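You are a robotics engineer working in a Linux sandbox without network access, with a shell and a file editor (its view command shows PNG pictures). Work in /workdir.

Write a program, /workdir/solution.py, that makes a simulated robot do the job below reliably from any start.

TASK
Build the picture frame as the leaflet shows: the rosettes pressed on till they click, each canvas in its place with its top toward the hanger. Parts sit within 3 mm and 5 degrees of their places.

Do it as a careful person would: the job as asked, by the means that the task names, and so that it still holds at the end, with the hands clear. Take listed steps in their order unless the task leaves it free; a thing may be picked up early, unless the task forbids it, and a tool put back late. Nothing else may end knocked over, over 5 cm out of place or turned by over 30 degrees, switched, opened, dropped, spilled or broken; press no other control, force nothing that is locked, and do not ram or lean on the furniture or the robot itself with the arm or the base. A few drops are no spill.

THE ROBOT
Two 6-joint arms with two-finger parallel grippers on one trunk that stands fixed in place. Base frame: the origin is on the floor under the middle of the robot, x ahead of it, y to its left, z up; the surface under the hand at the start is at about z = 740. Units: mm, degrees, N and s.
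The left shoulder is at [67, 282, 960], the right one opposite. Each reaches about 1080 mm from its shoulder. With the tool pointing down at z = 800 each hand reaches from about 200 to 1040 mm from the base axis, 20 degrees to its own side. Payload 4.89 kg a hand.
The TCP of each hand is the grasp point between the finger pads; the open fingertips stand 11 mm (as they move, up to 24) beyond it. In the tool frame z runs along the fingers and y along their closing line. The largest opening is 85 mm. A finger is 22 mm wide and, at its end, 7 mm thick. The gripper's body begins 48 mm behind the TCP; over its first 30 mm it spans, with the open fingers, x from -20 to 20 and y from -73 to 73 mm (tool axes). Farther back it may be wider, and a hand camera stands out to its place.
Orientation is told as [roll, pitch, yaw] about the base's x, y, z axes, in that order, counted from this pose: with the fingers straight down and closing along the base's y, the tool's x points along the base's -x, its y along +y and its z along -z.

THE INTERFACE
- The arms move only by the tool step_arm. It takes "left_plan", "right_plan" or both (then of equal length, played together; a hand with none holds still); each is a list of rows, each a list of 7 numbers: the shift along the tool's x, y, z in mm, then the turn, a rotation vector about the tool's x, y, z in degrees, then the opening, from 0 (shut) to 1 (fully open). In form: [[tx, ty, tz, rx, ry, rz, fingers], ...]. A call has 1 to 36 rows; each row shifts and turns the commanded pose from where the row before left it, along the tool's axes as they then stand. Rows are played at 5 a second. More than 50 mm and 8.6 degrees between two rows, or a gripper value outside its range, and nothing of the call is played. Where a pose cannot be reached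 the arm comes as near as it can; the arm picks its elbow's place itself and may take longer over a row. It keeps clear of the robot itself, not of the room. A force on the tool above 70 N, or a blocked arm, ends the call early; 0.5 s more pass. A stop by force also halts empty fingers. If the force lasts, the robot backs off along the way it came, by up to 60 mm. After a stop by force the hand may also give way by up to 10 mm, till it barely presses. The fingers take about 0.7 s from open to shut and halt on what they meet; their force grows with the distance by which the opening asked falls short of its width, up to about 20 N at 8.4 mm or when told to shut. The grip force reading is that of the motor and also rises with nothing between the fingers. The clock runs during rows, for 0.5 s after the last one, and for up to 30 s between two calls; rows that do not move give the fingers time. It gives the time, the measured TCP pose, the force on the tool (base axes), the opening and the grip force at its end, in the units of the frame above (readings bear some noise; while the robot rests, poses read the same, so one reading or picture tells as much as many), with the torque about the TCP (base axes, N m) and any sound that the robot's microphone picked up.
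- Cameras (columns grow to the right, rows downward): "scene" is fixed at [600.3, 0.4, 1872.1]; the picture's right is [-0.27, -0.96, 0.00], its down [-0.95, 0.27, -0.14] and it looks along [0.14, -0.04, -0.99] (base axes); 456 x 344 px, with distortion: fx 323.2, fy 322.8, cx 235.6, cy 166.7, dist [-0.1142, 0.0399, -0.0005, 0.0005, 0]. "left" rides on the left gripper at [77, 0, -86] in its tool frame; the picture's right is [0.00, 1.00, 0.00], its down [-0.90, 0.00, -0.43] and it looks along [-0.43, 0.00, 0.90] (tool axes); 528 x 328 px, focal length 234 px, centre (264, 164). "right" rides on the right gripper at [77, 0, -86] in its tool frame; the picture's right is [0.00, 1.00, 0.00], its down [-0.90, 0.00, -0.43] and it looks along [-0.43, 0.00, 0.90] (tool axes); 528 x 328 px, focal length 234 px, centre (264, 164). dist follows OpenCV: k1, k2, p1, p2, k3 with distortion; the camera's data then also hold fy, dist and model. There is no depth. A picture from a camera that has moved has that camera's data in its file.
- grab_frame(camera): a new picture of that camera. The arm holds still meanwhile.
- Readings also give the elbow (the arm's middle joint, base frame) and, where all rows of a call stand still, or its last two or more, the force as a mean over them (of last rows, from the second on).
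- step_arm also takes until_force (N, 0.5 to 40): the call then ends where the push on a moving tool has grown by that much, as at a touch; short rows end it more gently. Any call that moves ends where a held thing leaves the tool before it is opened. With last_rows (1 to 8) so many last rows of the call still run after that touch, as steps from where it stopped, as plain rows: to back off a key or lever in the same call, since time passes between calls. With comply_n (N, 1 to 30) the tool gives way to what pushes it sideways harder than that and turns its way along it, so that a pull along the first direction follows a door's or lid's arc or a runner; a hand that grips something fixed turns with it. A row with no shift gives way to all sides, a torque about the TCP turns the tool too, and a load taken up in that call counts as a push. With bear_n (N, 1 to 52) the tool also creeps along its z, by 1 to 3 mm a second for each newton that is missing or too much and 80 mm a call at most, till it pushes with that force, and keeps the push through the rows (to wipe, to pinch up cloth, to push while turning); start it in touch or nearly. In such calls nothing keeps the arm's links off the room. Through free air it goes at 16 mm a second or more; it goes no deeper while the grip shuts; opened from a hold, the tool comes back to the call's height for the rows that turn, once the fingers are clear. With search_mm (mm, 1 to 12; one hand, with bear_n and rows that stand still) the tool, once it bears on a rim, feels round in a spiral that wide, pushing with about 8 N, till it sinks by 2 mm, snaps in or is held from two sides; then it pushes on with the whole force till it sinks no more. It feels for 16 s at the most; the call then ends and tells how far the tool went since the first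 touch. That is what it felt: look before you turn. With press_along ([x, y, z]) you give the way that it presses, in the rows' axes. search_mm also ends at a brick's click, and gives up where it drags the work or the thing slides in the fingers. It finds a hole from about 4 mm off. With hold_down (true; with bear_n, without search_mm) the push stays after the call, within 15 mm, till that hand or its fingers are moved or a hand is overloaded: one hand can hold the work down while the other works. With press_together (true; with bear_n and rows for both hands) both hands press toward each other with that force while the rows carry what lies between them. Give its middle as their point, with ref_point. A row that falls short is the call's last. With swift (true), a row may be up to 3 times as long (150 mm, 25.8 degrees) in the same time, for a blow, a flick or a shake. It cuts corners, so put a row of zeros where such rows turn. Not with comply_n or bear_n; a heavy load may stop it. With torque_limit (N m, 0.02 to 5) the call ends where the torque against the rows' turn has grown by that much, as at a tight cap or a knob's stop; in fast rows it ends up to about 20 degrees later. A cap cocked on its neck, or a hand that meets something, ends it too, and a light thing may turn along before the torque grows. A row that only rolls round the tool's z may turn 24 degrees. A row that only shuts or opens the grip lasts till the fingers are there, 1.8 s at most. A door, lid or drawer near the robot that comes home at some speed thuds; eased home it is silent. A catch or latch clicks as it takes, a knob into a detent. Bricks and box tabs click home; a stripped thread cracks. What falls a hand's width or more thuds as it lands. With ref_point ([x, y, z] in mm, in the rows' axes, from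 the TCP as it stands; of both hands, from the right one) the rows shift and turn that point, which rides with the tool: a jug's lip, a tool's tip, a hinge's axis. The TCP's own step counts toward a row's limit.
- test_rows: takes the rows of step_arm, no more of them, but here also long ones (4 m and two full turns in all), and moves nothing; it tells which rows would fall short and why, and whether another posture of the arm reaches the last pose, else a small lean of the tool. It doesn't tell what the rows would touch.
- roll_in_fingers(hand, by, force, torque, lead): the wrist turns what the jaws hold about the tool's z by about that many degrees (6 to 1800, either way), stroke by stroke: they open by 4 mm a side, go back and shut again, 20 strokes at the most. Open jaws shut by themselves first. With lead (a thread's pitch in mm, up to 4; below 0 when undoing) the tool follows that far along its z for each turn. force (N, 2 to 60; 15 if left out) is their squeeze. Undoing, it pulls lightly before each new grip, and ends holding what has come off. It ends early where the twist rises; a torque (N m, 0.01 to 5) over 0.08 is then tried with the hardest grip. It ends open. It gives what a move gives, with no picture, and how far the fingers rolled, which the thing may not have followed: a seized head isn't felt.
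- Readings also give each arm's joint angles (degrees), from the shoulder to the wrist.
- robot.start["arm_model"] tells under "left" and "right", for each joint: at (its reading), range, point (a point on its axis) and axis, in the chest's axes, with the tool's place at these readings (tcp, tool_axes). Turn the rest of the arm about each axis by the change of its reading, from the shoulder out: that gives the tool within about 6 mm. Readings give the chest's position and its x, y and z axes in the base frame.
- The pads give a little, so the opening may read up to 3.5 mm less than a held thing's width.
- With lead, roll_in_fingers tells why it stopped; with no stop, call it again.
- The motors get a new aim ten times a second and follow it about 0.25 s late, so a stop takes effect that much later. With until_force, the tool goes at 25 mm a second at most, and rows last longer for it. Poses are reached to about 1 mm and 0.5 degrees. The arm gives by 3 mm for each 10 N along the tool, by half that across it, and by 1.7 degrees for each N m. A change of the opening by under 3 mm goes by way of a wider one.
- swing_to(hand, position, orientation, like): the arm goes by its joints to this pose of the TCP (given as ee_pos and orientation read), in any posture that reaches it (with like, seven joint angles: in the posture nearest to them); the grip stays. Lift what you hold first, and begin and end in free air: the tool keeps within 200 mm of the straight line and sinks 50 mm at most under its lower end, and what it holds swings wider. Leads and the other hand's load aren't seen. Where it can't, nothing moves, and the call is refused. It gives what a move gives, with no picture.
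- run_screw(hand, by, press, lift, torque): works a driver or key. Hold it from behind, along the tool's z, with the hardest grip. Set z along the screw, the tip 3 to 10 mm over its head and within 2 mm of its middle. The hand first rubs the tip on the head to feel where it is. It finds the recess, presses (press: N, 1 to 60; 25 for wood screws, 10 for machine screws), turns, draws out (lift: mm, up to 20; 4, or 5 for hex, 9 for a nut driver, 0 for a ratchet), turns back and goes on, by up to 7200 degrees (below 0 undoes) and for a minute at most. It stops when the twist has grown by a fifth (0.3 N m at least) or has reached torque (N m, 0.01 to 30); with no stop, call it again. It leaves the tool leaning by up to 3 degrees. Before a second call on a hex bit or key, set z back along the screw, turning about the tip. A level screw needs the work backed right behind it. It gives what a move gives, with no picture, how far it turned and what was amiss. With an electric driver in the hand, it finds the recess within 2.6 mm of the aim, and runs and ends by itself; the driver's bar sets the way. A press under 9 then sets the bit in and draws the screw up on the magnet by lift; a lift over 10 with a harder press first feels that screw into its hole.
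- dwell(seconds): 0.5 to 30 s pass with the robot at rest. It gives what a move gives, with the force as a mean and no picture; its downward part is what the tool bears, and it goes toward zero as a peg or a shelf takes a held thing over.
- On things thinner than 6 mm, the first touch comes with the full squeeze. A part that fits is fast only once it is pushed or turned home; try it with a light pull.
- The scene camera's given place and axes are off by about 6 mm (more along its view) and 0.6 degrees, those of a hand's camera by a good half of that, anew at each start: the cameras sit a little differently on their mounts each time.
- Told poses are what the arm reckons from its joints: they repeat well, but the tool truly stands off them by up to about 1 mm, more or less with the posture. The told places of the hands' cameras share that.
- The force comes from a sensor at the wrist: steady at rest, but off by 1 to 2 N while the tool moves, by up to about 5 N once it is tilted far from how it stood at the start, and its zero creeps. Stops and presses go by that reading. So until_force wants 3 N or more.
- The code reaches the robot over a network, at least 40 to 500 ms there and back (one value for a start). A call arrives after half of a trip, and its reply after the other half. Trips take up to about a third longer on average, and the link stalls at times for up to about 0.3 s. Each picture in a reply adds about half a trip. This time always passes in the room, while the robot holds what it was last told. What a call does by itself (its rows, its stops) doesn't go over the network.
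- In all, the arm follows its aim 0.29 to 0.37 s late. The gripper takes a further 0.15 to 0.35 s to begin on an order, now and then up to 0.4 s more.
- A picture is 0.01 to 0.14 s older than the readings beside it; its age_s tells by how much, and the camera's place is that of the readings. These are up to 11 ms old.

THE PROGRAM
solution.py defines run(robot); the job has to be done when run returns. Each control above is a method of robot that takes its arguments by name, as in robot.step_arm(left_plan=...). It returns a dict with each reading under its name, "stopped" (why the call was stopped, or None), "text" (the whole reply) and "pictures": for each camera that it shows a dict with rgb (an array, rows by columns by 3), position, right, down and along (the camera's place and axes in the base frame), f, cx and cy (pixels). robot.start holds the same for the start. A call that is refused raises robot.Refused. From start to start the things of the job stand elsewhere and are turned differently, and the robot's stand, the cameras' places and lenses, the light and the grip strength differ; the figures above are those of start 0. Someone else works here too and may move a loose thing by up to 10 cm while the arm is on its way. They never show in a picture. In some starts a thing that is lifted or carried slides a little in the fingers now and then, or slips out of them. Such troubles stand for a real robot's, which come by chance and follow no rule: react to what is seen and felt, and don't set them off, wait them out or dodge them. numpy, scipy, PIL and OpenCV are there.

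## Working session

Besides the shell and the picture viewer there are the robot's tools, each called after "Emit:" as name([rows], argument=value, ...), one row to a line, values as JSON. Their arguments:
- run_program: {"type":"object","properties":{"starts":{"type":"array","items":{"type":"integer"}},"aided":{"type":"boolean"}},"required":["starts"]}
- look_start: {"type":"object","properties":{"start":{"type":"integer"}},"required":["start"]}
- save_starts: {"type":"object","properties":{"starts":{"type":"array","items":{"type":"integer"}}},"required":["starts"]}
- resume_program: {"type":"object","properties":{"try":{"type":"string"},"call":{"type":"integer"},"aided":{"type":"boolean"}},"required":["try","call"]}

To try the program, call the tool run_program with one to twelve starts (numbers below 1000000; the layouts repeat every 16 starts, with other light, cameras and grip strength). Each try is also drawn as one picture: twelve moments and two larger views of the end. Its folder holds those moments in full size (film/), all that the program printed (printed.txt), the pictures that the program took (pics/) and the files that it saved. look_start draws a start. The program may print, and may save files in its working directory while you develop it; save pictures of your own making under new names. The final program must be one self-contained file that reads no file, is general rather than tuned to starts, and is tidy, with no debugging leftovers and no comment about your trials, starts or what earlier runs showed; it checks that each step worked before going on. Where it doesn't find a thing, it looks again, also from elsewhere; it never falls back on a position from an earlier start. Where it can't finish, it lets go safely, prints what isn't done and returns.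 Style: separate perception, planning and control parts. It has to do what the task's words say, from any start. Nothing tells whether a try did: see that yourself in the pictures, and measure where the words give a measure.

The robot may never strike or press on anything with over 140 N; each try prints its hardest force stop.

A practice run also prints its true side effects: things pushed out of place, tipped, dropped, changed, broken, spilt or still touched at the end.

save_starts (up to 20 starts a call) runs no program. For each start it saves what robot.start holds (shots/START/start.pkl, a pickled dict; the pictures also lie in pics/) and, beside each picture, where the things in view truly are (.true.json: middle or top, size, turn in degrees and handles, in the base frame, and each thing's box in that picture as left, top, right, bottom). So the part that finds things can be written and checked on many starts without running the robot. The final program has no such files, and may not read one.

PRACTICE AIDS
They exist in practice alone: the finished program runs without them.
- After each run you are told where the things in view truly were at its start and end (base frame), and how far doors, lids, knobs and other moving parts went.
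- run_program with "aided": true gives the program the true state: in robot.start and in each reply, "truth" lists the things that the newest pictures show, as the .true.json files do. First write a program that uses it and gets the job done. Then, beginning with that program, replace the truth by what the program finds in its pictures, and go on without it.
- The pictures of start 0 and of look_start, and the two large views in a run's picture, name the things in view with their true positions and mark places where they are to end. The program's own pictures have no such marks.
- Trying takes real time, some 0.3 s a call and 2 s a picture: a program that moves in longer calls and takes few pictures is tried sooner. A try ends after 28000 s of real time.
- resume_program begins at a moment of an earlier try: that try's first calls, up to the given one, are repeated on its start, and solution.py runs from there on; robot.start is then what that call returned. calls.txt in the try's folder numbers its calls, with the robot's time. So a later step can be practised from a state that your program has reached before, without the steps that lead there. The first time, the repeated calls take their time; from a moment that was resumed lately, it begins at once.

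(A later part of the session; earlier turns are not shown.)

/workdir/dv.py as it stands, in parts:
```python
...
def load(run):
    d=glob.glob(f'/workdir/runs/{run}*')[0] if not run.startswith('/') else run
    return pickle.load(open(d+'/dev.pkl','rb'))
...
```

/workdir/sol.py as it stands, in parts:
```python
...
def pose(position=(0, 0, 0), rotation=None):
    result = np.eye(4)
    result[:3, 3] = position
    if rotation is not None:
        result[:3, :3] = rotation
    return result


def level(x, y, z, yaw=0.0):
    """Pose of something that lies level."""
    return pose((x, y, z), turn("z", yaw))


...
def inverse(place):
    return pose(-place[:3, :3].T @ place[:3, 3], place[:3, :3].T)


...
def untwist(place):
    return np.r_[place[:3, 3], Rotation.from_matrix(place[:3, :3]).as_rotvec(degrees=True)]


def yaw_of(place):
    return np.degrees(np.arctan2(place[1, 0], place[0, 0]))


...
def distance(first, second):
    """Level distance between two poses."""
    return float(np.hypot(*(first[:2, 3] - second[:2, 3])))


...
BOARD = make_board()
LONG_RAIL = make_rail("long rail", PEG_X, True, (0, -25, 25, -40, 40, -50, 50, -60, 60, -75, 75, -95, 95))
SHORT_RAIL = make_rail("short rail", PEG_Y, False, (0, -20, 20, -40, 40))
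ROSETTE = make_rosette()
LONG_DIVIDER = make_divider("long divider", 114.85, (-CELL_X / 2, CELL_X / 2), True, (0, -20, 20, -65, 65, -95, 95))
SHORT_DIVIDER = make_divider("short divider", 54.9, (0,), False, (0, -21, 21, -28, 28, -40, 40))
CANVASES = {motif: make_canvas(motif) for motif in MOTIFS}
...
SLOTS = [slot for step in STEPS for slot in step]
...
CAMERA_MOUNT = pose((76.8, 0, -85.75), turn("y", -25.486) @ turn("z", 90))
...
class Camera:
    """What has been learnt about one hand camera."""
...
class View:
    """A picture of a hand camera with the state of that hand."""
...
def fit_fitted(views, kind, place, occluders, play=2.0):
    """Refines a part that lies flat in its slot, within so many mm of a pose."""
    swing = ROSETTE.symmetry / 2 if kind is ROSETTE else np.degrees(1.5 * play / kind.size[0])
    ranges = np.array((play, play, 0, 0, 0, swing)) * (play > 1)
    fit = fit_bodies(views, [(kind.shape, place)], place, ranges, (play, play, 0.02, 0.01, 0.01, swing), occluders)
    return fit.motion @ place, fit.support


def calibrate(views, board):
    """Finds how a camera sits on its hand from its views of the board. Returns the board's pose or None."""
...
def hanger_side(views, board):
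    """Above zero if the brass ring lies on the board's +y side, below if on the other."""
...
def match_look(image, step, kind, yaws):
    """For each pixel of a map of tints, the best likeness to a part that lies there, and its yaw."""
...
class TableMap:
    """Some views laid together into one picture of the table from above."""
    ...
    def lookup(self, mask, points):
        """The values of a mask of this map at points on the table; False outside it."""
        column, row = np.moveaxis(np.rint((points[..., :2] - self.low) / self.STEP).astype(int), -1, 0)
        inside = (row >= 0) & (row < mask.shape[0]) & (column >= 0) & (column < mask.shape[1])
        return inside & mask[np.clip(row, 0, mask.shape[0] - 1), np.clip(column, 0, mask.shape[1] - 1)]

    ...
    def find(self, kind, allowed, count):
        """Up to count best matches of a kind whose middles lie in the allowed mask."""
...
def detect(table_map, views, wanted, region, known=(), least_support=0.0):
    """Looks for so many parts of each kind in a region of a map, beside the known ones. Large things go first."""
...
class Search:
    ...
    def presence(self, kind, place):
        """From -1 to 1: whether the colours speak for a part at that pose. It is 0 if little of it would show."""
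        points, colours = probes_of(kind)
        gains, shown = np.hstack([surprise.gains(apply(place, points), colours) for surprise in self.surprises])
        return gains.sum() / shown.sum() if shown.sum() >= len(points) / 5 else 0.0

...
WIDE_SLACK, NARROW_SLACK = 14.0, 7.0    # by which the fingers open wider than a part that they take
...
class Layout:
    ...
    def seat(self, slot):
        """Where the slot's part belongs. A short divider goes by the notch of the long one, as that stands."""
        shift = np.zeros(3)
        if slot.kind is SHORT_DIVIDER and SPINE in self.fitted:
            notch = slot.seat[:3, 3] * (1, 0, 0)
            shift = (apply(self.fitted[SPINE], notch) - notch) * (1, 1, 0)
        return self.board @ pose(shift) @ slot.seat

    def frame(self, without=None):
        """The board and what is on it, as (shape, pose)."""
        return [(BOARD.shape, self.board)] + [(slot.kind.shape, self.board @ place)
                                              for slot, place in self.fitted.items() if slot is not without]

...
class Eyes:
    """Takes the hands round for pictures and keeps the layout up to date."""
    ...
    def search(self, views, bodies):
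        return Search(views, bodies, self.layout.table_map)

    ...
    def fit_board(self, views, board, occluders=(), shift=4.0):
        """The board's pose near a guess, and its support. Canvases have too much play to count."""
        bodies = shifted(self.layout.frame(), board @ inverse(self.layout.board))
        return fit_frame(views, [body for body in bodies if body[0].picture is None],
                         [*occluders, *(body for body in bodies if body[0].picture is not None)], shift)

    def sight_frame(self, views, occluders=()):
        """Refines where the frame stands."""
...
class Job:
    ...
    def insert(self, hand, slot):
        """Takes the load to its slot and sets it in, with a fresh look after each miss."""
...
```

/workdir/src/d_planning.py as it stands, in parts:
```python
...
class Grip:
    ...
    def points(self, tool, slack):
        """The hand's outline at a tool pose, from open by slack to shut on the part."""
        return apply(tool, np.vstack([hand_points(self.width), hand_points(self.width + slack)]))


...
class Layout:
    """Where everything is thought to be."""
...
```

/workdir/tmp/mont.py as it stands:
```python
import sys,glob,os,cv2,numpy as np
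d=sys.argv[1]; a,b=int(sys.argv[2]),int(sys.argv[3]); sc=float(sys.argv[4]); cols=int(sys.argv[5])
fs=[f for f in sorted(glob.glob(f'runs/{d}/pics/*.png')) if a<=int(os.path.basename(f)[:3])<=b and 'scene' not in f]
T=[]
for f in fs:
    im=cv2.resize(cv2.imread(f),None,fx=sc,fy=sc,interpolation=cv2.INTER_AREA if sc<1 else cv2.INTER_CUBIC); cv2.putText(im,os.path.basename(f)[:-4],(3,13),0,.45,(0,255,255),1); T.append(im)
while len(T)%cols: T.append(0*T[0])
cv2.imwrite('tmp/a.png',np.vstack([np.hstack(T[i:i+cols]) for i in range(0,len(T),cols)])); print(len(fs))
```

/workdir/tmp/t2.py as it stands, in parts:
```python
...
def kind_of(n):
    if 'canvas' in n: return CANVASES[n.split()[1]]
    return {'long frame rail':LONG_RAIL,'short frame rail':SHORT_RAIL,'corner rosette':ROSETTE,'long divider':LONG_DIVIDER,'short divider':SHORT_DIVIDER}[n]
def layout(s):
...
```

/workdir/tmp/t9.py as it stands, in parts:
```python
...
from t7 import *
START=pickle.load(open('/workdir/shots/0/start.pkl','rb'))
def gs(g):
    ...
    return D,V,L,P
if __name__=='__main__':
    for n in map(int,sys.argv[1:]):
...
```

```bash
cd /workdir
cat > tmp/sat.py <<'P'
import glob,cv2,numpy as np,os,re
res={}
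for d in sorted(glob.glob('runs/*_start*')):
    n=int(d.split('start')[1])
    if n in res: continue
    r={}
    for cam in ('left','right'):
        fs=[f for f in sorted(glob.glob(f'{d}/pics/*_{cam}.png'))][1:5]
        if len(fs)<4: break
        r[cam]=np.mean([(cv2.imread(f)[:200].min(2)>=245).mean() for f in fs])
    else:
        r['scene']=(cv2.imread(f'{d}/pics/000_scene.png').min(2)>=245).mean(); r['d']=d; res[n]=r
print(len(res))
for n,r in sorted(res.items(),key=lambda kv:-max(kv[1]['left'],kv[1]['right'],kv[1]['scene']))[:14]:
    print(n,r['d'],' '.join(f'{k} {r[k]:.2f}' for k in ('left','right','scene')))
P
python3 tmp/sat.py; cat runs/027_start218/pics/000_scene.json; echo; grep -n "class Hand" -A75 src/e_control.py | sed -n 1,110p; grep -n "class Hands" -A45 src/e_control.py
```

```text
78
51 runs/016_start51 left 0.00 right 0.37 scene 0.00
56 runs/016_start56 left 0.34 right 0.00 scene 0.00
218 runs/027_start218 left 0.00 right 0.30 scene 0.00
60 runs/021_start60 left 0.00 right 0.00 scene 0.05
23 runs/012_start23 left 0.00 right 0.05 scene 0.00
22 runs/012_start22 left 0.00 right 0.00 scene 0.05
212 runs/027_start212 left 0.00 right 0.00 scene 0.04
204 runs/026_start204 left 0.00 right 0.00 scene 0.04
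0 runs/004_start0 left 0.02 right 0.00 scene 0.00
30 runs/014_start30 left 0.00 right 0.00 scene 0.02
49 runs/016_start49 left 0.01 right 0.00 scene 0.00
28 runs/014_start28 left 0.00 right 0.00 scene 0.00
44 runs/025_start44 left 0.00 right 0.00 scene 0.00
1 runs/005_start1 left 0.00 right 0.00 scene 0.00
{"position": [491.3, -145.5, 1818.4], "right": [0.5353, -0.8447, 0.0], "down": [-0.7964, -0.5047, -0.3333], "along": [0.2815, 0.1784, -0.9428], "f": 345.0, "cx": 235.6, "cy": 166.7, "fy": 344.6, "dist": [-0.1142, 0.0399, -0.0005, 0.0005, 0], "model": "radial", "age_s": 0.08}
34:class Hand:
35-    """Moves one arm and takes the pictures of its camera."""
36-    ROWS_PER_CALL = 36
37-
38-    def __init__(self, robot, name):
39-        self.robot, self.name = robot, name
40-        self.arm = Arm(name, robot.start)
41-        self.camera = Camera(CAMERA_MOUNT)
42-        self.reading = robot.start
43-        self.opening = MAX_OPENING
44-        self.load = None
45-        self.clicked = False
46-
47-    @property
48-    def tool(self):
49-        angles = Rotation.from_euler("xyz", self.reading[self.name + "_orientation"], degrees=True)
50-        return pose(self.reading[self.name + "_ee_pos"], angles.as_matrix() @ TOOL_DOWN)
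51-
52-    @property
53-    def gap(self):
54-        return self.reading[self.name + "_finger_gap"]
55-
56-    @property
57-    def force(self):
58-        return np.array(self.reading[self.name + "_force"])
59-
60-    @property
61-    def outline(self):
62-        """Points round the hand and its load, in the tool frame."""
63-        if self.load is None:
64-            return hand_points(round(self.opening))
65-        return np.vstack([hand_points(self.load.width), apply(self.load.held, self.load.kind.shape.corners)])
66-
67-    @property
68-    def is_holding(self):
69-        return self.load is not None and -4 < self.gap - self.load.width < 3
70-
71-    def check_load(self):
72-        if not self.is_holding:
73-            raise Setback(f"the {self.load.kind.name} has left the fingers")
74-
75-    def listen(self, reply):
76-        self.reading = {**self.reading, **reply}
77-        self.clicked |= "snap" in reply["text"] or "click" in reply["text"]
78-        return reply
79-
80-    def look(self):
81-        picture = self.listen(self.robot.grab_frame(camera=self.name))["pictures"][self.name]
82-        return View(picture, self.camera, self.tool[:3, 3], self.load.width if self.is_holding else self.gap)
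83-
84-    def play(self, rows, **options):
85-        """Plays rows of shifts and turns. Returns why they were stopped, or None."""
86-        plan = [[*map(float, row), self.opening / MAX_OPENING] for row in rows]
87-        for first in range(0, len(plan), self.ROWS_PER_CALL):
88-            rows_of_call = {self.name + "_plan": plan[first:first + self.ROWS_PER_CALL]}
89-            stopped = self.listen(self.robot.step_arm(**rows_of_call, **options))["stopped"]
90-            if stopped:
91-                return stopped
92-        return None
93-
94-    def follow(self, tools, stride=35.0, swing=7.0, **options):
95-        """Goes through the poses in rows of at most stride mm and swing degrees."""
96-        rows, last = [], self.tool
97-        for tool in tools:
98-            way = untwist(inverse(last) @ tool)
99-            count = int(np.ceil(max(np.linalg.norm(way[:3]) / stride, np.linalg.norm(way[3:]) / swing) - 1e-3))
100-            stops = [twist(way * i / max(count, 1)) for i in range(count + 1)]
101-            rows += [untwist(inverse(a) @ b) for a, b in zip(stops, stops[1:])]
102-            last = tool if count else last
103-        return self.play(rows or [np.zeros(6)], **options)
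104-
105-    def travel(self, goal, opening=None):
106-        """Goes to a pose over the parts. The fingers take the new opening on the way."""
107-        if opening is not None:
108-            self.opening = opening
109-        stopped = self.follow(route(self.arm, self.tool, goal, self.outline))
--
173:class Hands:
174-    """Both hands. One of them works while the other waits out of its way."""
175-
176-    def __init__(self, robot):
177-        self.left, self.right = Hand(robot, "left"), Hand(robot, "right")
178-        self.active = self.left
179-
180-    def __iter__(self):
181-        return iter((self.left, self.right))
182-
183-    def use(self, name):
184-        self.active = getattr(self, name)
185-        for hand in self:
186-            if hand is not self.active and distance(hand.tool, hand.arm.rest) > 20:
187-                hand.travel(hand.arm.rest, MAX_OPENING)
188-        return self.active
189-
190-    def hand_over(self, plan):
191-        """Passes the load of the active hand to the other one, which is the active hand from then on."""
192-        giver, taker, grip = self.active, getattr(self, plan.taker.name), plan.grip
193-        giver.travel(plan.place @ inverse(giver.load.held))
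194-        giver.check_load()
195-        goal = plan.righted_place @ grip.held
196-        taker.travel(goal @ pose((0, 0, -MEETING_RUN)), grip.width + 2 * WIDE_SLACK)
197-        if not taker.follow([goal], stride=5, until_force=8):
198-            taker.set_opening(0)
199-            taker.load = Load(giver.load.kind.righted, inverse(grip.held), grip.width)
200-        if not taker.is_holding:
201-            taker.back_off()
202-            raise Setback(f"the {taker.name} hand did not get the {giver.load.kind.name}")
203-        giver.back_off()
204-        return self.use(taker.name)
205-
173:class Hands:
174-    """Both hands. One of them works while the other waits out of its way."""
175-
176-    def __init__(self, robot):
177-        self.left, self.right = Hand(robot, "left"), Hand(robot, "right")
178-        self.active = self.left
179-
180-    def __iter__(self):
181-        return iter((self.left, self.right))
182-
183-    def use(self, name):
184-        self.active = getattr(self, name)
185-        for hand in self:
186-            if hand is not self.active and distance(hand.tool, hand.arm.rest) > 20:
187-                hand.travel(hand.arm.rest, MAX_OPENING)
188-        return self.active
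189-
190-    def hand_over(self, plan):
191-        """Passes the load of the active hand to the other one, which is the active hand from then on."""
192-        giver, taker, grip = self.active, getattr(self, plan.taker.name), plan.grip
193-        giver.travel(plan.place @ inverse(giver.load.held))
194-        giver.check_load()
195-        goal = plan.righted_place @ grip.held
196-        taker.travel(goal @ pose((0, 0, -MEETING_RUN)), grip.width + 2 * WIDE_SLACK)
197-        if not taker.follow([goal], stride=5, until_force=8):
198-            taker.set_opening(0)
199-            taker.load = Load(giver.load.kind.righted, inverse(grip.held), grip.width)
200-        if not taker.is_holding:
201-            taker.back_off()
202-            raise Setback(f"the {taker.name} hand did not get the {giver.load.kind.name}")
203-        giver.back_off()
204-        return self.use(taker.name)
205-
206-    def park(self):
207-        for hand in self:
208-            hand.rise()
209-            hand.opening = MAX_OPENING
210-            hand.follow(route(hand.arm, hand.tool, hand.arm.rest, hand.outline))
211-
212-
```

```bash
cd /workdir && cat > tmp/rp.py <<'P'
"""replay helpers for clean runs: views from pics/*.json"""
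import sys,json,glob,numpy as np,cv2
sys.path.insert(0,'/workdir'); from sol import *
np.set_printoptions(precision=2,suppress=True,linewidth=200)
def picture(d,n):
    f=glob.glob(f'/workdir/runs/{d}/pics/{n:03d}_*.json'); f=[x for x in f if 'true' not in x][0]
    p=json.load(open(f)); p['rgb']=cv2.imread(f[:-5]+'.png')[...,::-1].copy(); return p,f.split('_')[-1][:-5]
def view(d,n,cams,gap=85):
    p,name=picture(d,n)
    axes=Rotation.from_matrix(np.c_[p['right'],p['down'],p['along']]).as_matrix()@CAMERA_MOUNT[:3,:3].T
    return View(p,cams[name],np.array(p['position'])-axes@CAMERA_MOUNT[:3,3],gap)
def numbers(d): return sorted({int(f.split('/')[-1][:3]) for f in glob.glob(f'/workdir/runs/{d}/pics/*.png')}-{0})
def ready(d,skip=0):
    cams={k:Camera(CAMERA_MOUNT) for k in ('left','right')}; N=numbers(d)[skip:]
    V=[view(d,n,cams) for n in N[:8]]; m=TableMap(V)
    board=detect(m,V,{BOARD:1},m.top)[0].place; rest=[view(d,n,cams) for n in N[8:24]]
    close=[]
    for name in ('right','left'):
        own=[v for v in rest if v.camera is cams[name] and v.gap==85][:8]; b=calibrate(own,board); close+=own
        if b is not None: board=b
    board=board@level(0,0,0,0 if hanger_side(close,board)>0 else 180)
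    return cams,V,Layout(board,TableMap(V))
def show(p): return f'{p.kind.name} {p.place[:2,3].round()} {yaw_of(p.place):.0f} s={p.score:.2f}'
P
cat > tmp/t17.py <<'P'
from rp import *
d='027_start218'; cams,V,L=ready(d); print(cams['right'].table_colour,cams['left'].table_colour)
for ns in ([4,6,9,11,15,18,20,23],[266,268,270,272,276,278,280,282],[326,328,330,332,335,337,339,341],[351,353,355,358,361,363,365,367],[372,374,376,379,382,384,386,388],[390],[390,392,394]):
    W=[view(d,n,cams) for n in ns]; m=TableMap(W)
    for tgt in ((740,-480),(932,-305)):
        al=(np.hypot(*np.moveaxis(m.points[...,:2]-tgt,2,0))<15)
        sc,_=match_look(m._coarse,4,SHORT_DIVIDER,np.arange(0,180,10)); 
        c=m.find(SHORT_DIVIDER,al,1)
        print(ns[0],tgt,'coarse %.2f'%sc[al[::2,::2]].max(),[show(p) for p in c],'top',L.table_map.lookup(L.table_map.top,np.array([*tgt,0.])))
    if ns[0]==4: cv2.imwrite('tmp/a.png',np.clip(m.image*200+128,0,255).astype('u1').transpose(1,0,2)[::-1,::-1])
P
cd tmp && python3 t17.py 2>&1 | tail -20; cd ..; grep -n "class Layout" -A70 src/d_planning.py; grep -n "class Part" -A32 src/*.py | cut -d- -f3- | head -60
```

```text
[219.7  252.91 202.8 ] [161.88 194.49 157.04]
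4 (740, -480) coarse 0.30 [] top True
4 (932, -305) coarse 0.69 ['short divider [ 932. -304.] 7 s=0.75'] top True
266 (740, -480) coarse 0.44 [] top True
266 (932, -305) coarse 0.54 ['short divider [ 932. -304.] 3 s=0.62'] top True
326 (740, -480) coarse 0.33 [] top True
326 (932, -305) coarse 0.02 [] top True
351 (740, -480) coarse 0.42 [] top True
351 (932, -305) coarse 0.07 [] top True
372 (740, -480) coarse 0.52 ['short divider [ 738. -480.] 153 s=0.64'] top True
372 (932, -305) coarse 0.19 [] top True
390 (740, -480) coarse 0.71 ['short divider [ 738. -480.] 153 s=0.75'] top True
390 (932, -305) coarse 0.00 [] top True
390 (740, -480) coarse 0.75 ['short divider [ 738. -480.] 153 s=0.78'] top True
390 (932, -305) coarse 0.04 [] top True
251:class Layout:
252-    """Where everything is thought to be."""
253-    board: np.ndarray
254-    table_map: TableMap
255-    loose: list = field(default_factory=list)
256-    fitted: dict = field(default_factory=dict)  # slot: the pose of its part in the board's frame
257-
258-    def open_slots(self):
259-        """The empty slots of the first step that is not done."""
260-        steps = ([slot for slot in step if slot not in self.fitted] for step in STEPS)
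261-        return next((slots for slots in steps if slots), [])
262-
263-    def missing(self):
264-        """How many parts of each kind are known neither in the frame nor on the table."""
265-        needed = Counter(slot.kind for slot in SLOTS if slot not in self.fitted)
266-        return needed - Counter(part.kind.upright for part in self.loose)
267-
268-    def seat(self, slot):
269-        """Where the slot's part belongs. A short divider goes by the notch of the long one, as that stands."""
270-        shift = np.zeros(3)
271-        if slot.kind is SHORT_DIVIDER and SPINE in self.fitted:
272-            notch = slot.seat[:3, 3] * (1, 0, 0)
273-            shift = (apply(self.fitted[SPINE], notch) - notch) * (1, 1, 0)
274-        return self.board @ pose(shift) @ slot.seat
275-
276-    def frame(self, without=None):
277-        """The board and what is on it, as (shape, pose)."""
278-        return [(BOARD.shape, self.board)] + [(slot.kind.shape, self.board @ place)
279-                                              for slot, place in self.fitted.items() if slot is not without]
280-
281-    def ideal_frame(self):
282-        """The same with each part in the middle of its play, as far as a finger would nudge it."""
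283-        return [(BOARD.shape, self.board)] + [(slot.kind.shape, self.board @ slot.seat) for slot in self.fitted]
284-
285-    def bodies(self, without=None):
286-        return self.frame() + [(part.kind.shape, part.place) for part in self.loose if part is not without]
287-
288-    def near(self, place, without=None):
289-        return [body for body in self.bodies(without)
290-                if distance(body[1], place) < 230 + np.linalg.norm(body[0].corners[-1])]
291-
292-    def leaves_room(self, points, tool, without=None):
293-        """Whether some points round a tool pose are clear of the table and of all that is on it."""
294-        return is_clear(points, self.near(tool, without), 2.0) and not self.table_map.leaflet.depth_of(points)
295-
296-
297-class Planner:
298-    """Chooses arms, grips and the order of the parts within a step."""
299-
300-    def __init__(self, arms, layout):
301-        self.arms, self.layout = arms, layout
302-        self.shunned = []   # tool poses under which something has gone wrong
303-
304-    def shuns(self, tool):
305-        return any(distance(tool, other) < 8 and angle_between(tool, other) < 5 for other in self.shunned)
306-
307-    def placings(self, slot):
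308-        """The (arm, grip) with which a part can be set into the slot, cheapest first."""
309-        seat = raised(self.layout.board @ slot.seat, slot.kind.release_height)
310-        obstacles = self.layout.ideal_frame()
311-        result = []
312-        for grip in grips_for(slot.kind):
313-            tool = seat @ grip.held
314-            arms = [arm for arm in self.arms if arm.works_at(tool, spare=3)]
315-            if arms and not self.shuns(tool) and is_clear(grip.points(tool, RELEASE_SLACK), obstacles, 0.7):
316-                result += [(arm, grip) for arm in arms]
317-        return result
318-
319-    def has_room(self, arm, tool, width):
320-        """Whether a hand that holds something so wide can go down to about that pose at the frame."""
321-        points = apply(raised(tool, 3.5), hand_points(width))
src/b_kit.py:196:class Part:
    """One loose thing, where it was last seen."""
    kind: Kind
    place: np.ndarray
    score: float = 1.0
    doubtful: bool = True   # whether it may have fallen over, until it has been looked at closely

    @property
    def is_stray(self):
        """Whether it does not simply lie upright on the table."""
        return self.kind.righted is not None or self.place[2, 3] > TABLE_Z + 1 or tilt_of(self.place) > 1

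    def covers(self, other):
        """Whether the middle of the other lies within its outline."""
        return bool((abs(apply(inverse(self.place), other.place[:3, 3])[:2]) < np.divide(self.kind.size[:2], 2)).all())


@dataclass
class Leaflet:
    """It stands at the back of the table and leans backward."""
    foot: np.ndarray    # the middle of its lower edge, x toward the back
    HALF_WIDTH, SLOPE = 210.0, 0.5

    def hides(self, points):
        """Which points of the table it stands on or hides."""
        x, y, _ = np.moveaxis(apply(inverse(self.foot), points), -1, 0)
        return (x > -6) & (abs(y) < self.HALF_WIDTH + 8 + 0.4 * x)

    def depth_of(self, points):
        """How far the worst of some points has come too near to it; 0 if all are clear."""
        x, y, z = apply(inverse(self.foot), points).T
        return np.max(x - self.SLOPE * z + 5, where=abs(y) < self.HALF_WIDTH + 25, initial=0)
```

```bash
cd /workdir && ls shots | tr '\n' ' '; ls shots/100 shots/100/pics; head -c 500 shots/100/pics/*scene*.true.json; cat > tmp/t18.py <<'P'
from rp import *
import pickle,os
from multiprocessing import Pool
class Overview(View):
    def __init__(self, picture):
        lens = np.array([[picture["f"], 0, picture["cx"]], [0, picture["fy"], picture["cy"]], [0, 0, 1]])
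        self.rgb = cv2.undistort(picture["rgb"], lens, np.array(picture["dist"]), None, lens * (1, 1, 1))
        self.tool = pose(picture["position"], np.c_[picture["right"], picture["down"], picture["along"]])
        self.camera = Camera(pose())
        self.focal=picture['f']; self.centre=np.array([picture["cx"], picture["cy"]]) - 0.5; self.size=np.array(self.rgb.shape[1::-1])
    def free_pixels(self):
        return np.pad(np.ones(self.size[::-1]-4,np.uint8),2)
NAMES={'long frame rail':LONG_RAIL,'short frame rail':SHORT_RAIL,'long divider':LONG_DIVIDER,'short divider':SHORT_DIVIDER,'corner rosette':ROSETTE}
NAMES.update({f'small {m} canvas':k for m,k in CANVASES.items()})
def one(n):
    st=pickle.load(open(f'/workdir/shots/{n}/start.pkl','rb')); p=st['pictures']['scene']
    tr=json.load(open(glob.glob(f'/workdir/shots/{n}/pics/*scene*.true.json')[0]))
    tr=tr if isinstance(tr,list) else tr['things']
    m=TableMap([Overview(p)]); out=[]
    for name,k in NAMES.items():
        T=[np.array(t['middle'][:2]) for t in tr if t['name']==name]
        c=m.find(k,m.top,{ROSETTE:4}.get(k,len(T))+3) if k in (SHORT_DIVIDER,LONG_DIVIDER,ROSETTE,SHORT_RAIL,CANVASES['harbour'],CANVASES['cat']) else None
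        if c is None: continue
        for t in T:
            d=[np.linalg.norm(q.place[:2,3]-t) for q in c]
            i=int(np.argmin(d)) if d else -1
            out.append((n,name,i,d[i] if d else 999,c[i].score if d else 0))
    return out
if __name__=='__main__':
    ns=[int(x) for x in sorted(os.listdir('/workdir/shots')) if int(x)>=100][:40]
    R=sum(Pool(4).map(one,ns),[])
    for name in NAMES:
        r=[x for x in R if x[1]==name]
        if r:
            ok=[x for x in r if x[3]<45]
            print(name,len(ok),'/',len(r),'dist p50/max %.0f %.0f'%(np.median([x[3] for x in ok]),max(x[3] for x in ok)),'score min/p50 %.2f %.2f'%(min(x[4] for x in ok),np.median([x[4] for x in ok])),'rank',np.bincount([x[2] for x in ok]),'miss',[x[0] for x in r if x[3]>=45])
P
nproc; cd tmp && time OMP_NUM_THREADS=1 python3 t18.py 2>&1 | tail -12
```

```text
0 1 10 100 101 102 103 104 105 106 107 108 109 11 110 111 112 113 114 115 116 117 118 119 12 120 121 122 123 124 125 126 127 128 129 13 130 131 132 133 134 135 136 137 138 139 14 140 141 142 143 144 145 146 147 148 149 15 150 151 152 153 154 155 156 157 158 159 160 161 162 163 164 165 166 167 168 169 170 171 172 173 174 175 176 177 2 3 4 5 51 56 6 7 8 9 shots/100:
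pics
start.pkl

shots/100/pics:
000_left.json
000_left.png
000_left.true.json
000_right.json
000_right.png
000_right.true.json
000_scene.json
000_scene.png
000_scene.true.json
{"time_s": 0.0, "things": [{"name": "backing board", "centre": [848.0, -100.0, 754.0], "size": [279.0, 182.0, 29.0], "yaw": -88.0, "tilt": 0, "foot_top_z": [740.0, 769.0], "box": [211, 150, 295, 210]}, {"name": "long frame rail", "centre": [657.0, -103.0, 747.0], "size": [279.0, 23.0, 14.0], "yaw": -87.0, "tilt": 0, "foot_top_z": [740.0, 754.0], "box": [201, 214, 278, 240]}, {"name": "short frame rail", "centre": [839.0, -368.0, 747.0], "size": [159.0, 23.0, 14.0], "yaw": 68.0, "tilt": 0, "foot_2
The above exception was the direct cause of the following exception:

Traceback (most recent call last):
  File "/workdir/tmp/t18.py", line 31, in <module>
    R=sum(Pool(4).map(one,ns),[])
          ~~~~~~~~~~~^^^^^^^^
KeyError: 'middle'
real	0m1.873s
user	0m2.182s
sys	0m0.398s
```

```bash
cd /workdir/tmp && sed -i "s/t\['middle'\]/t['centre']/" t18.py && time OMP_NUM_THREADS=1 python3 t18.py 2>&1 | tail -12
```

```text
short frame rail 73 / 80 dist p50/max 10 36 score min/p50 0.75 0.91 rank [36 31  3  1  2] miss [101, 103, 118, 125, 126, 137, 138]
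long divider 40 / 40 dist p50/max 10 32 score min/p50 0.50 0.79 rank [39  1] miss []
short divider 70 / 80 dist p50/max 9 28 score min/p50 0.48 0.82 rank [33 20  8  9] miss [105, 106, 107, 113, 116, 123, 123, 131, 136, 139]
corner rosette 78 / 80 dist p50/max 10 35 score min/p50 0.59 0.91 rank [24 22 17 14  1] miss [101, 130]
small harbour canvas 38 / 40 dist p50/max 11 30 score min/p50 0.71 0.89 rank [38] miss [125, 138]
small cat canvas 37 / 40 dist p50/max 10 30 score min/p50 0.47 0.90 rank [36  0  1] miss [108, 113, 124]
real	2m23.850s
user	4m20.980s
sys	0m2.099s
```

```bash
cd /workdir && python3 tmp/mont.py 027_start213 62 125 0.6 5; sed -n 1,40p src/dev.py | head -5; grep -n "^SLOTS\|^STEPS\|^SPINE" -B1 -A16 src/b_kit.py | sed -n 1,50p
```

```text
17
# ---- development aids (not part of the final program) ----
import resource, pickle, time, os, sys, traceback
np.set_printoptions(precision=2, suppress=True, linewidth=220)
DEV = dict(n=0, calls=0, log=[], views=[], t0=time.time())
def _log(*a):
181-SIDES, ENDS = {-1: "left", 1: "right"}, {-1: "bottom", 1: "top"}
182:STEPS = [
183-    [Slot(LONG_RAIL, level(0, s * PEG_Y, BOARD_TOP), f"{ENDS[s]} rail") for s in ENDS],
184-    [Slot(SHORT_RAIL, level(s * PEG_X, 0, BOARD_TOP, 90), f"{SIDES[s]} rail") for s in SIDES],
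185-    [Slot(ROSETTE, level(s * PEG_X, e * PEG_Y, BOARD_TOP + RAIL_HEIGHT), f"{ENDS[e]} {SIDES[s]} rosette")
186-     for s in SIDES for e in ENDS],
187-    [Slot(LONG_DIVIDER, level(0, 0, BOARD_TOP), "long divider")],
188-    [Slot(SHORT_DIVIDER, level(s * CELL_X / 2, 0, BOARD_TOP, 90), f"{SIDES[s]} short divider") for s in SIDES],
189-    canvas_slots(("hill", "palm", "sunflower"), CELL_Y) + canvas_slots(("harbour", "cat", "poppy"), -CELL_Y),
190-]
191:SLOTS = [slot for step in STEPS for slot in step]
192:SPINE = next(slot for slot in SLOTS if slot.kind is LONG_DIVIDER)
193-
194-
195-@dataclass(eq=False)
196-class Part:
197-    """One loose thing, where it was last seen."""
198-    kind: Kind
199-    place: np.ndarray
200-    score: float = 1.0
201-    doubtful: bool = True   # whether it may have fallen over, until it has been looked at closely
202-
203-    @property
204-    def is_stray(self):
205-        """Whether it does not simply lie upright on the table."""
206-        return self.kind.righted is not None or self.place[2, 3] > TABLE_Z + 1 or tilt_of(self.place) > 1
207-
208-    def covers(self, other):
```

View /workdir/tmp/a.png

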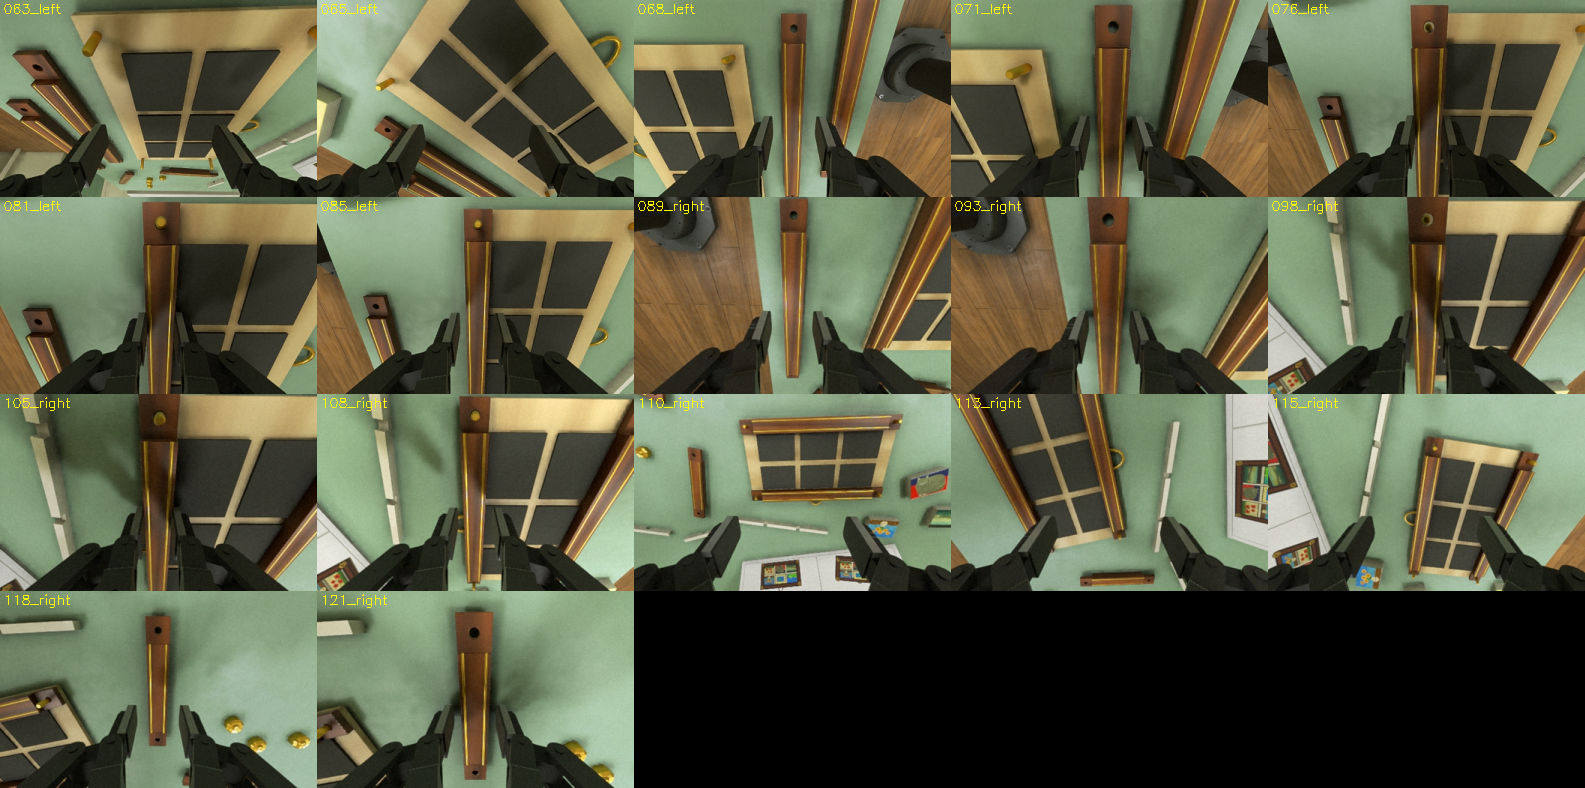

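```bash
cd /workdir && cat > tmp/t19.py <<'P'
from rp import *
def lab(s): return next(x for x in SLOTS if x.label==s)
for d,n,gap,done,s,later in (('027_start213',108,23+2*NARROW_SLACK,['bottom rail'],'top rail',[110,113,115]),('027_start218',315,7+2*NARROW_SLACK,[x.label for x in SLOTS[:9]],'right short divider',[318,320,322]),('027_start218',413,7+2*NARROW_SLACK,[x.label for x in SLOTS[:9]]+['right short divider'],'left short divider',[])):
    cams,V,L=ready(d); E=Eyes(None); E.layout=L
    for x in done+[s]: L.fitted[lab(x)]=lab(x).seat
    v=view(d,n,cams,gap); slot=lab(s); kind=slot.kind
    b0=L.board; E.sight_frame([v]); E.sight_frame([v]); print('board moved',untwist(inverse(b0)@L.board), 'support',E.fit_board([v],L.board)[1])
    for W in ([v],[view(d,k,cams) for k in later]):
        if not W: continue
        others=L.frame(without=slot); place,support=fit_fitted(W,kind,L.seat(slot),others)
        print(d,s,'support %.2f dist %.2f presence %.2f'%(support,distance(place,L.board@slot.seat),E.search(W,others).presence(kind,place)),untwist(inverse(L.seat(slot))@place))
P
cd tmp && python3 t19.py
```

```text
board moved [-0.72 -0.2  -1.22  0.03 -0.01  0.02] support 0.8534541974882014
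027_start213 top rail support 0.59 dist 0.42 presence 0.22 [-0.42 -0.02 -0.    0.   -0.    0.03]
027_start213 top rail support 0.71 dist 0.36 presence 0.23 [ 0.25 -0.26  0.01 -0.   -0.    0.03]
board moved [-1.16  2.02 -0.08  0.04 -0.07 -0.25] support 0.7662702216745175
027_start218 right short divider support 1.00 dist 0.42 presence -0.11 [-0.42  0.05  0.   -0.   -0.   -0.09]
027_start218 right short divider support 0.90 dist 0.80 presence 0.32 [-0.8  -0.    0.02 -0.    0.   -0.07]
board moved [-0.94  1.46 -0.18  0.   -0.1  -0.29] support 0.9046350304923236
027_start218 left short divider support 1.00 dist 0.21 presence 0.02 [ 0.17 -0.13  0.    0.    0.    0.13]
```

```bash
cd /workdir && python3 - <<'P'
import glob,json,collections
print(collections.Counter((json.load(open(f)).get('model'),len(json.load(open(f)).get('dist',[]))) for f in glob.glob('shots/*/pics/000_scene.json')+glob.glob('runs/*/pics/000_scene.json')))
P
grep -n "^def pose" -A8 src/a_geometry.py; sed -n 1,34p src/e_control.py; grep -n "missing()" src/[a-g]_*.py; cat src/dev.py | sed -n 1,200p | grep -n "def \|wrap\|Eyes\.\|Job\." | head -60; cat src/inject.py | head -50
```

```text
Counter({('radial', 5): 207})
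34:def pose(position=(0, 0, 0), rotation=None):
35-    result = np.eye(4)
36-    result[:3, 3] = position
37-    if rotation is not None:
38-        result[:3, :3] = rotation
39-    return result
40-
41-
42-def level(x, y, z, yaw=0.0):
# ======================================================================================
# Control
# ======================================================================================

class Setback(Exception):
    """A step did not work, but the job can go on after a fresh look."""


class FrameLost(Setback):
    """The frame does not show where it was thought to be."""


@dataclass
class Load:
    """What a hand holds."""
    kind: Kind
    held: np.ndarray    # its pose in the tool frame
    width: float        # between the pads
    early_touches: int = 0

    @classmethod
    def taken(cls, kind, grip, place):
        """The load once the pads have centred and straightened a part at that place in the tool frame."""
        pinched = np.array([apply(grip.held, (0, 0, finger_length(grip.width)))[0], 0, kind.size[2] / 2])
        middle = apply(place, pinched) * (1, 0, 1)
        return cls(kind, pose(middle, grip.held[:3, :3].T) @ pose(-pinched), grip.width)

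    @property
    def pinch(self):
        """The point of its underside below the pads, in its own frame."""
        return apply(inverse(self.held), (0, 0, finger_length(self.width) - 4)) * (1, 1, 0)


class Hand:
src/f_job.py:88:        layout.loose += detect(table_map, views, layout.missing(), region, [Part(BOARD, layout.board), *layout.loose],
src/f_job.py:91:            if layout.missing()[part.kind.upright] and any(other.covers(part) for other in layout.loose):
src/f_job.py:97:        for kind in {slot.kind for slot in layout.open_slots()} & set(layout.missing()):
src/f_job.py:121:                if not self.layout.missing():
src/f_job.py:125:                if self.layout.missing()[slot.kind] and slot.kind is not ROSETTE:
src/f_job.py:132:        if self.layout.missing():
src/f_job.py:439:        if any(self.layout.missing()[slot.kind] for slot in slots):
5:def _log(*a):
7:def _mv(a, b):
9:def _wrap(owner, name, after=None, before=None):
11:    def new(*a, **k):
19:    def __init__(s, r): s.r = r; s.start = r.start; s.Refused = r.Refused
20:    def grab_frame(s, **k):
23:    def step_arm(s, **k):
31:def _look(v, s, hand):
35:_wrap(Hand, 'look', _look)
38:def _note(views, what, kind, before, after, support, occ=()):
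44:_wrap(G, 'fit_lying', lambda r, s, views, part, occluders=(), *a, **k: _note(views, 'lying', part.kind, part.place, r[0], r[1], occluders))
45:_wrap(G, 'track_held', lambda r, s, view, kind, held, keen, occ=(): _note([view], 'held', kind, view.tool @ held, view.tool @ r[0], r[1], occ))
46:_wrap(G, 'fit_held', lambda r, s, view, kind, held, doubt, *a: _log('      try', doubt, f'{r[1]:.2f}', _mv(held, r[0])))
47:_wrap(G, 'fit_frame', lambda r, s, views, bodies, occ=(), *a, **k: _note(views, 'board', BOARD, bodies[0][1], r[0], r[1], list(occ) + bodies[1:]))
48:_wrap(G, 'fit_fitted', lambda r, s, views, kind, place, occ, play=2: _note(views, 'fitted' if play > 1 else 'wall', kind, place, r[0], r[1], occ))
49:_wrap(G, 'calibrate', lambda r, s, views, board: _log('calibrate', len(views), None if r is None else (r[:3, 3], yaw_of(r)), _mv(CAMERA_MOUNT, views[0].camera.mount)))
50:_wrap(G, 'detect', lambda r, s, *a, **k: _log('detect', [(p.kind.name, p.place[:2, 3].round().tolist(), round(yaw_of(p.place)), round(float(p.score), 2)) for p in r]))
51:_wrap(G, 'hanger_side', lambda r, s, *a: _log(f'hanger {r:.2f}'))
52:_wrap(Search, 'presence', lambda r, s, S, kind, place: _log(f'   presence {kind.name} {r:.2f}') if r < 0.1 and r != 0 and not DEV.get('quiet') else None)
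53:def _quiet(*a, **k): DEV['quiet'] = DEV.get('quiet', 0) + 1
54:def _stray(r, s, S, kind, middles):
58:def _stance(r, s, S, part):
63:_wrap(Search, 'lie_of', _stance, _quiet)
64:_wrap(Search, 'strays', _stray, _quiet)
65:_build = Job.build
66:def _build_logged(job):
70:Job.build = _build_logged
71:_wrap(Aim, 'missed', lambda r, s, aim, a, b: _log(f'   touch {a:.2f} {b:.2f} next', aim.best[:2, 3]))
72:_wrap(Planner, 'dipping_paths', lambda r, s, *a: _log('   dip paths', len(r), [round(tilt_of(p[0] @ inverse(p[-1]))) for p in r]))
73:_wrap(Hand, 'miss', lambda r, s, hand, goal: _log('   miss', r[0], f'{r[1]:.2f}'))
74:_wrap(Job, 'height_over_seat', lambda r, s, *a: _log(f'   height {r:.1f}' if len(a) == 3 else f'   corner {r:.1f}'))
75:_wrap(G, 'motif_match', lambda r, s, view, kind, *a, **k: _log('   motif', kind.name, np.array(r)))
76:def _gs(g):
78:def _state(job):
82:def _carry(job, move, *a, **k):
85:_wrap(Job, 'carry', None, _carry)
86:_wrap(Job, 'drag', None, lambda job, d: (DEV.setdefault('states', {}).update({DEV['calls']: _state(job)}), _log('CARRY DRAG', d.part.kind.name if d.part else 'frame', d.tool[:3, 3], d.arm.name, d.way)))
88:def _sb(self, *a): _old_init(self, *a); _log('SETBACK', *a)
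91:def run(robot):
# ---- fault injection (development only): lets parts fall to exercise the recovery ----
_insert = Job.insert
def _plan(job):
    rng = np.random.default_rng(int(abs(job.hands.left.robot.start['left_ee_pos'][0] * 10 + job.hands.left.camera.mount[0, 3] * 1e4)))
    plan = {}
    plan[('rosette', int(rng.integers(4)))] = (rng.choice(['table', 'frame']), True)
    plan[[('long divider', 0), ('short divider', 0), ('short divider', 1)][rng.integers(3)]] = (rng.choice(['table', 'frame']), rng.random() < 0.75)
    plan[(['long rail', 'short rail'][rng.integers(2)], int(rng.integers(2)))] = (rng.choice(['part', 'frame', 'table']), None)
    plan[('canvas', int(rng.integers(6)))] = (rng.choice(['part', 'frame', 'frame']), False)
    DEV['plan'], DEV['rng'], DEV['count'] = plan, rng, Counter()
def _faulty(job, hand, slot):
    if 'truth' not in hand.robot.start: return _insert(job, hand, slot)
    if 'plan' not in DEV: _plan(job)
    name = 'canvas' if slot.kind.motif else slot.kind.name; rng = DEV['rng']
    key = (name, DEV['count'][name]); DEV['count'][name] += 1
    if key not in DEV['plan']: return _insert(job, hand, slot)
    where, tilted = DEV['plan'][key]; L = job.layout; load = hand.load
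    if tilted is None: tilted = where == 'table'
    start, seat = hand.tool @ load.held, L.seat(slot)
    for _ in range(300):
        if where == 'frame': xy = apply(L.board, (rng.uniform(-135, 135), rng.uniform(-75, 75), 0))[:2]
        elif where == 'part' and L.loose: xy = L.loose[rng.integers(len(L.loose))].place[:2, 3] + rng.uniform(-25, 25, 2)
        else:
            spots = job.planner.free_spots(Part(slot.kind, start)); xy = spots[rng.integers(len(spots))][:2, 3]
        place = level(*xy, CARRY_HEIGHT, yaw_of(start) + rng.uniform(-60, 60))
        if tilted: place = place @ pose(rotation=turn('y' if name == 'rosette' else 'x', rng.choice([-1, 1]) * rng.uniform(45, 62)))
        tool = place @ inverse(load.held); pts = apply(tool, hand.outline)
        tool = raised(tool, max(0, CARRY_HEIGHT + 1 - pts[:, 2].min()))
        if hand.arm.reaches(tool, 15) and pts[:, 0].max() < 1040 and 680 < xy[0] < 980 and abs(xy[1]) < 480: break
    else: return _insert(job, hand, slot)
    hand.travel(tool)
    _log('INJECT', name, where, 'tilted' if tilted else 'level', xy.round())
    hand.opening = min(85, load.width + 16); step = np.r_[rng.uniform(-6, 6, 2), 0] @ tool[:3, :3]
    hand.play([np.r_[step, 0, 0, 0]] * 5)
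    hand.check_load()
Job.insert = _faulty
_advance = Job.advance
def _hem(job, rng):
    L, P = job.layout, job.planner
    for i in rng.permutation(len(L.loose)):
        part = L.loose[i]
        if not P.can_take(part): continue
        for length in range(12, 86, 4):
            for heading in rng.permutation(8) * 45:
                way = length * turn('z', yaw_of(part.place) + heading)[:, 0]
                if not P.can_slide(part, way * (1 + 3 / length), L.near(part.place, without=part)) or part.place[0, 3] + way[0] < 650: continue
                if any(P.picking(a, part, g, way) for g in grips_for(part.kind)[:60] for a in P.arms) or P.can_take(part, way): continue
                d = P.pressing(part.place @ pose(part.kind.size[2] * UP), way, part)
                if d:
                    _log('INJECT hem'); job.drag(d); return
```

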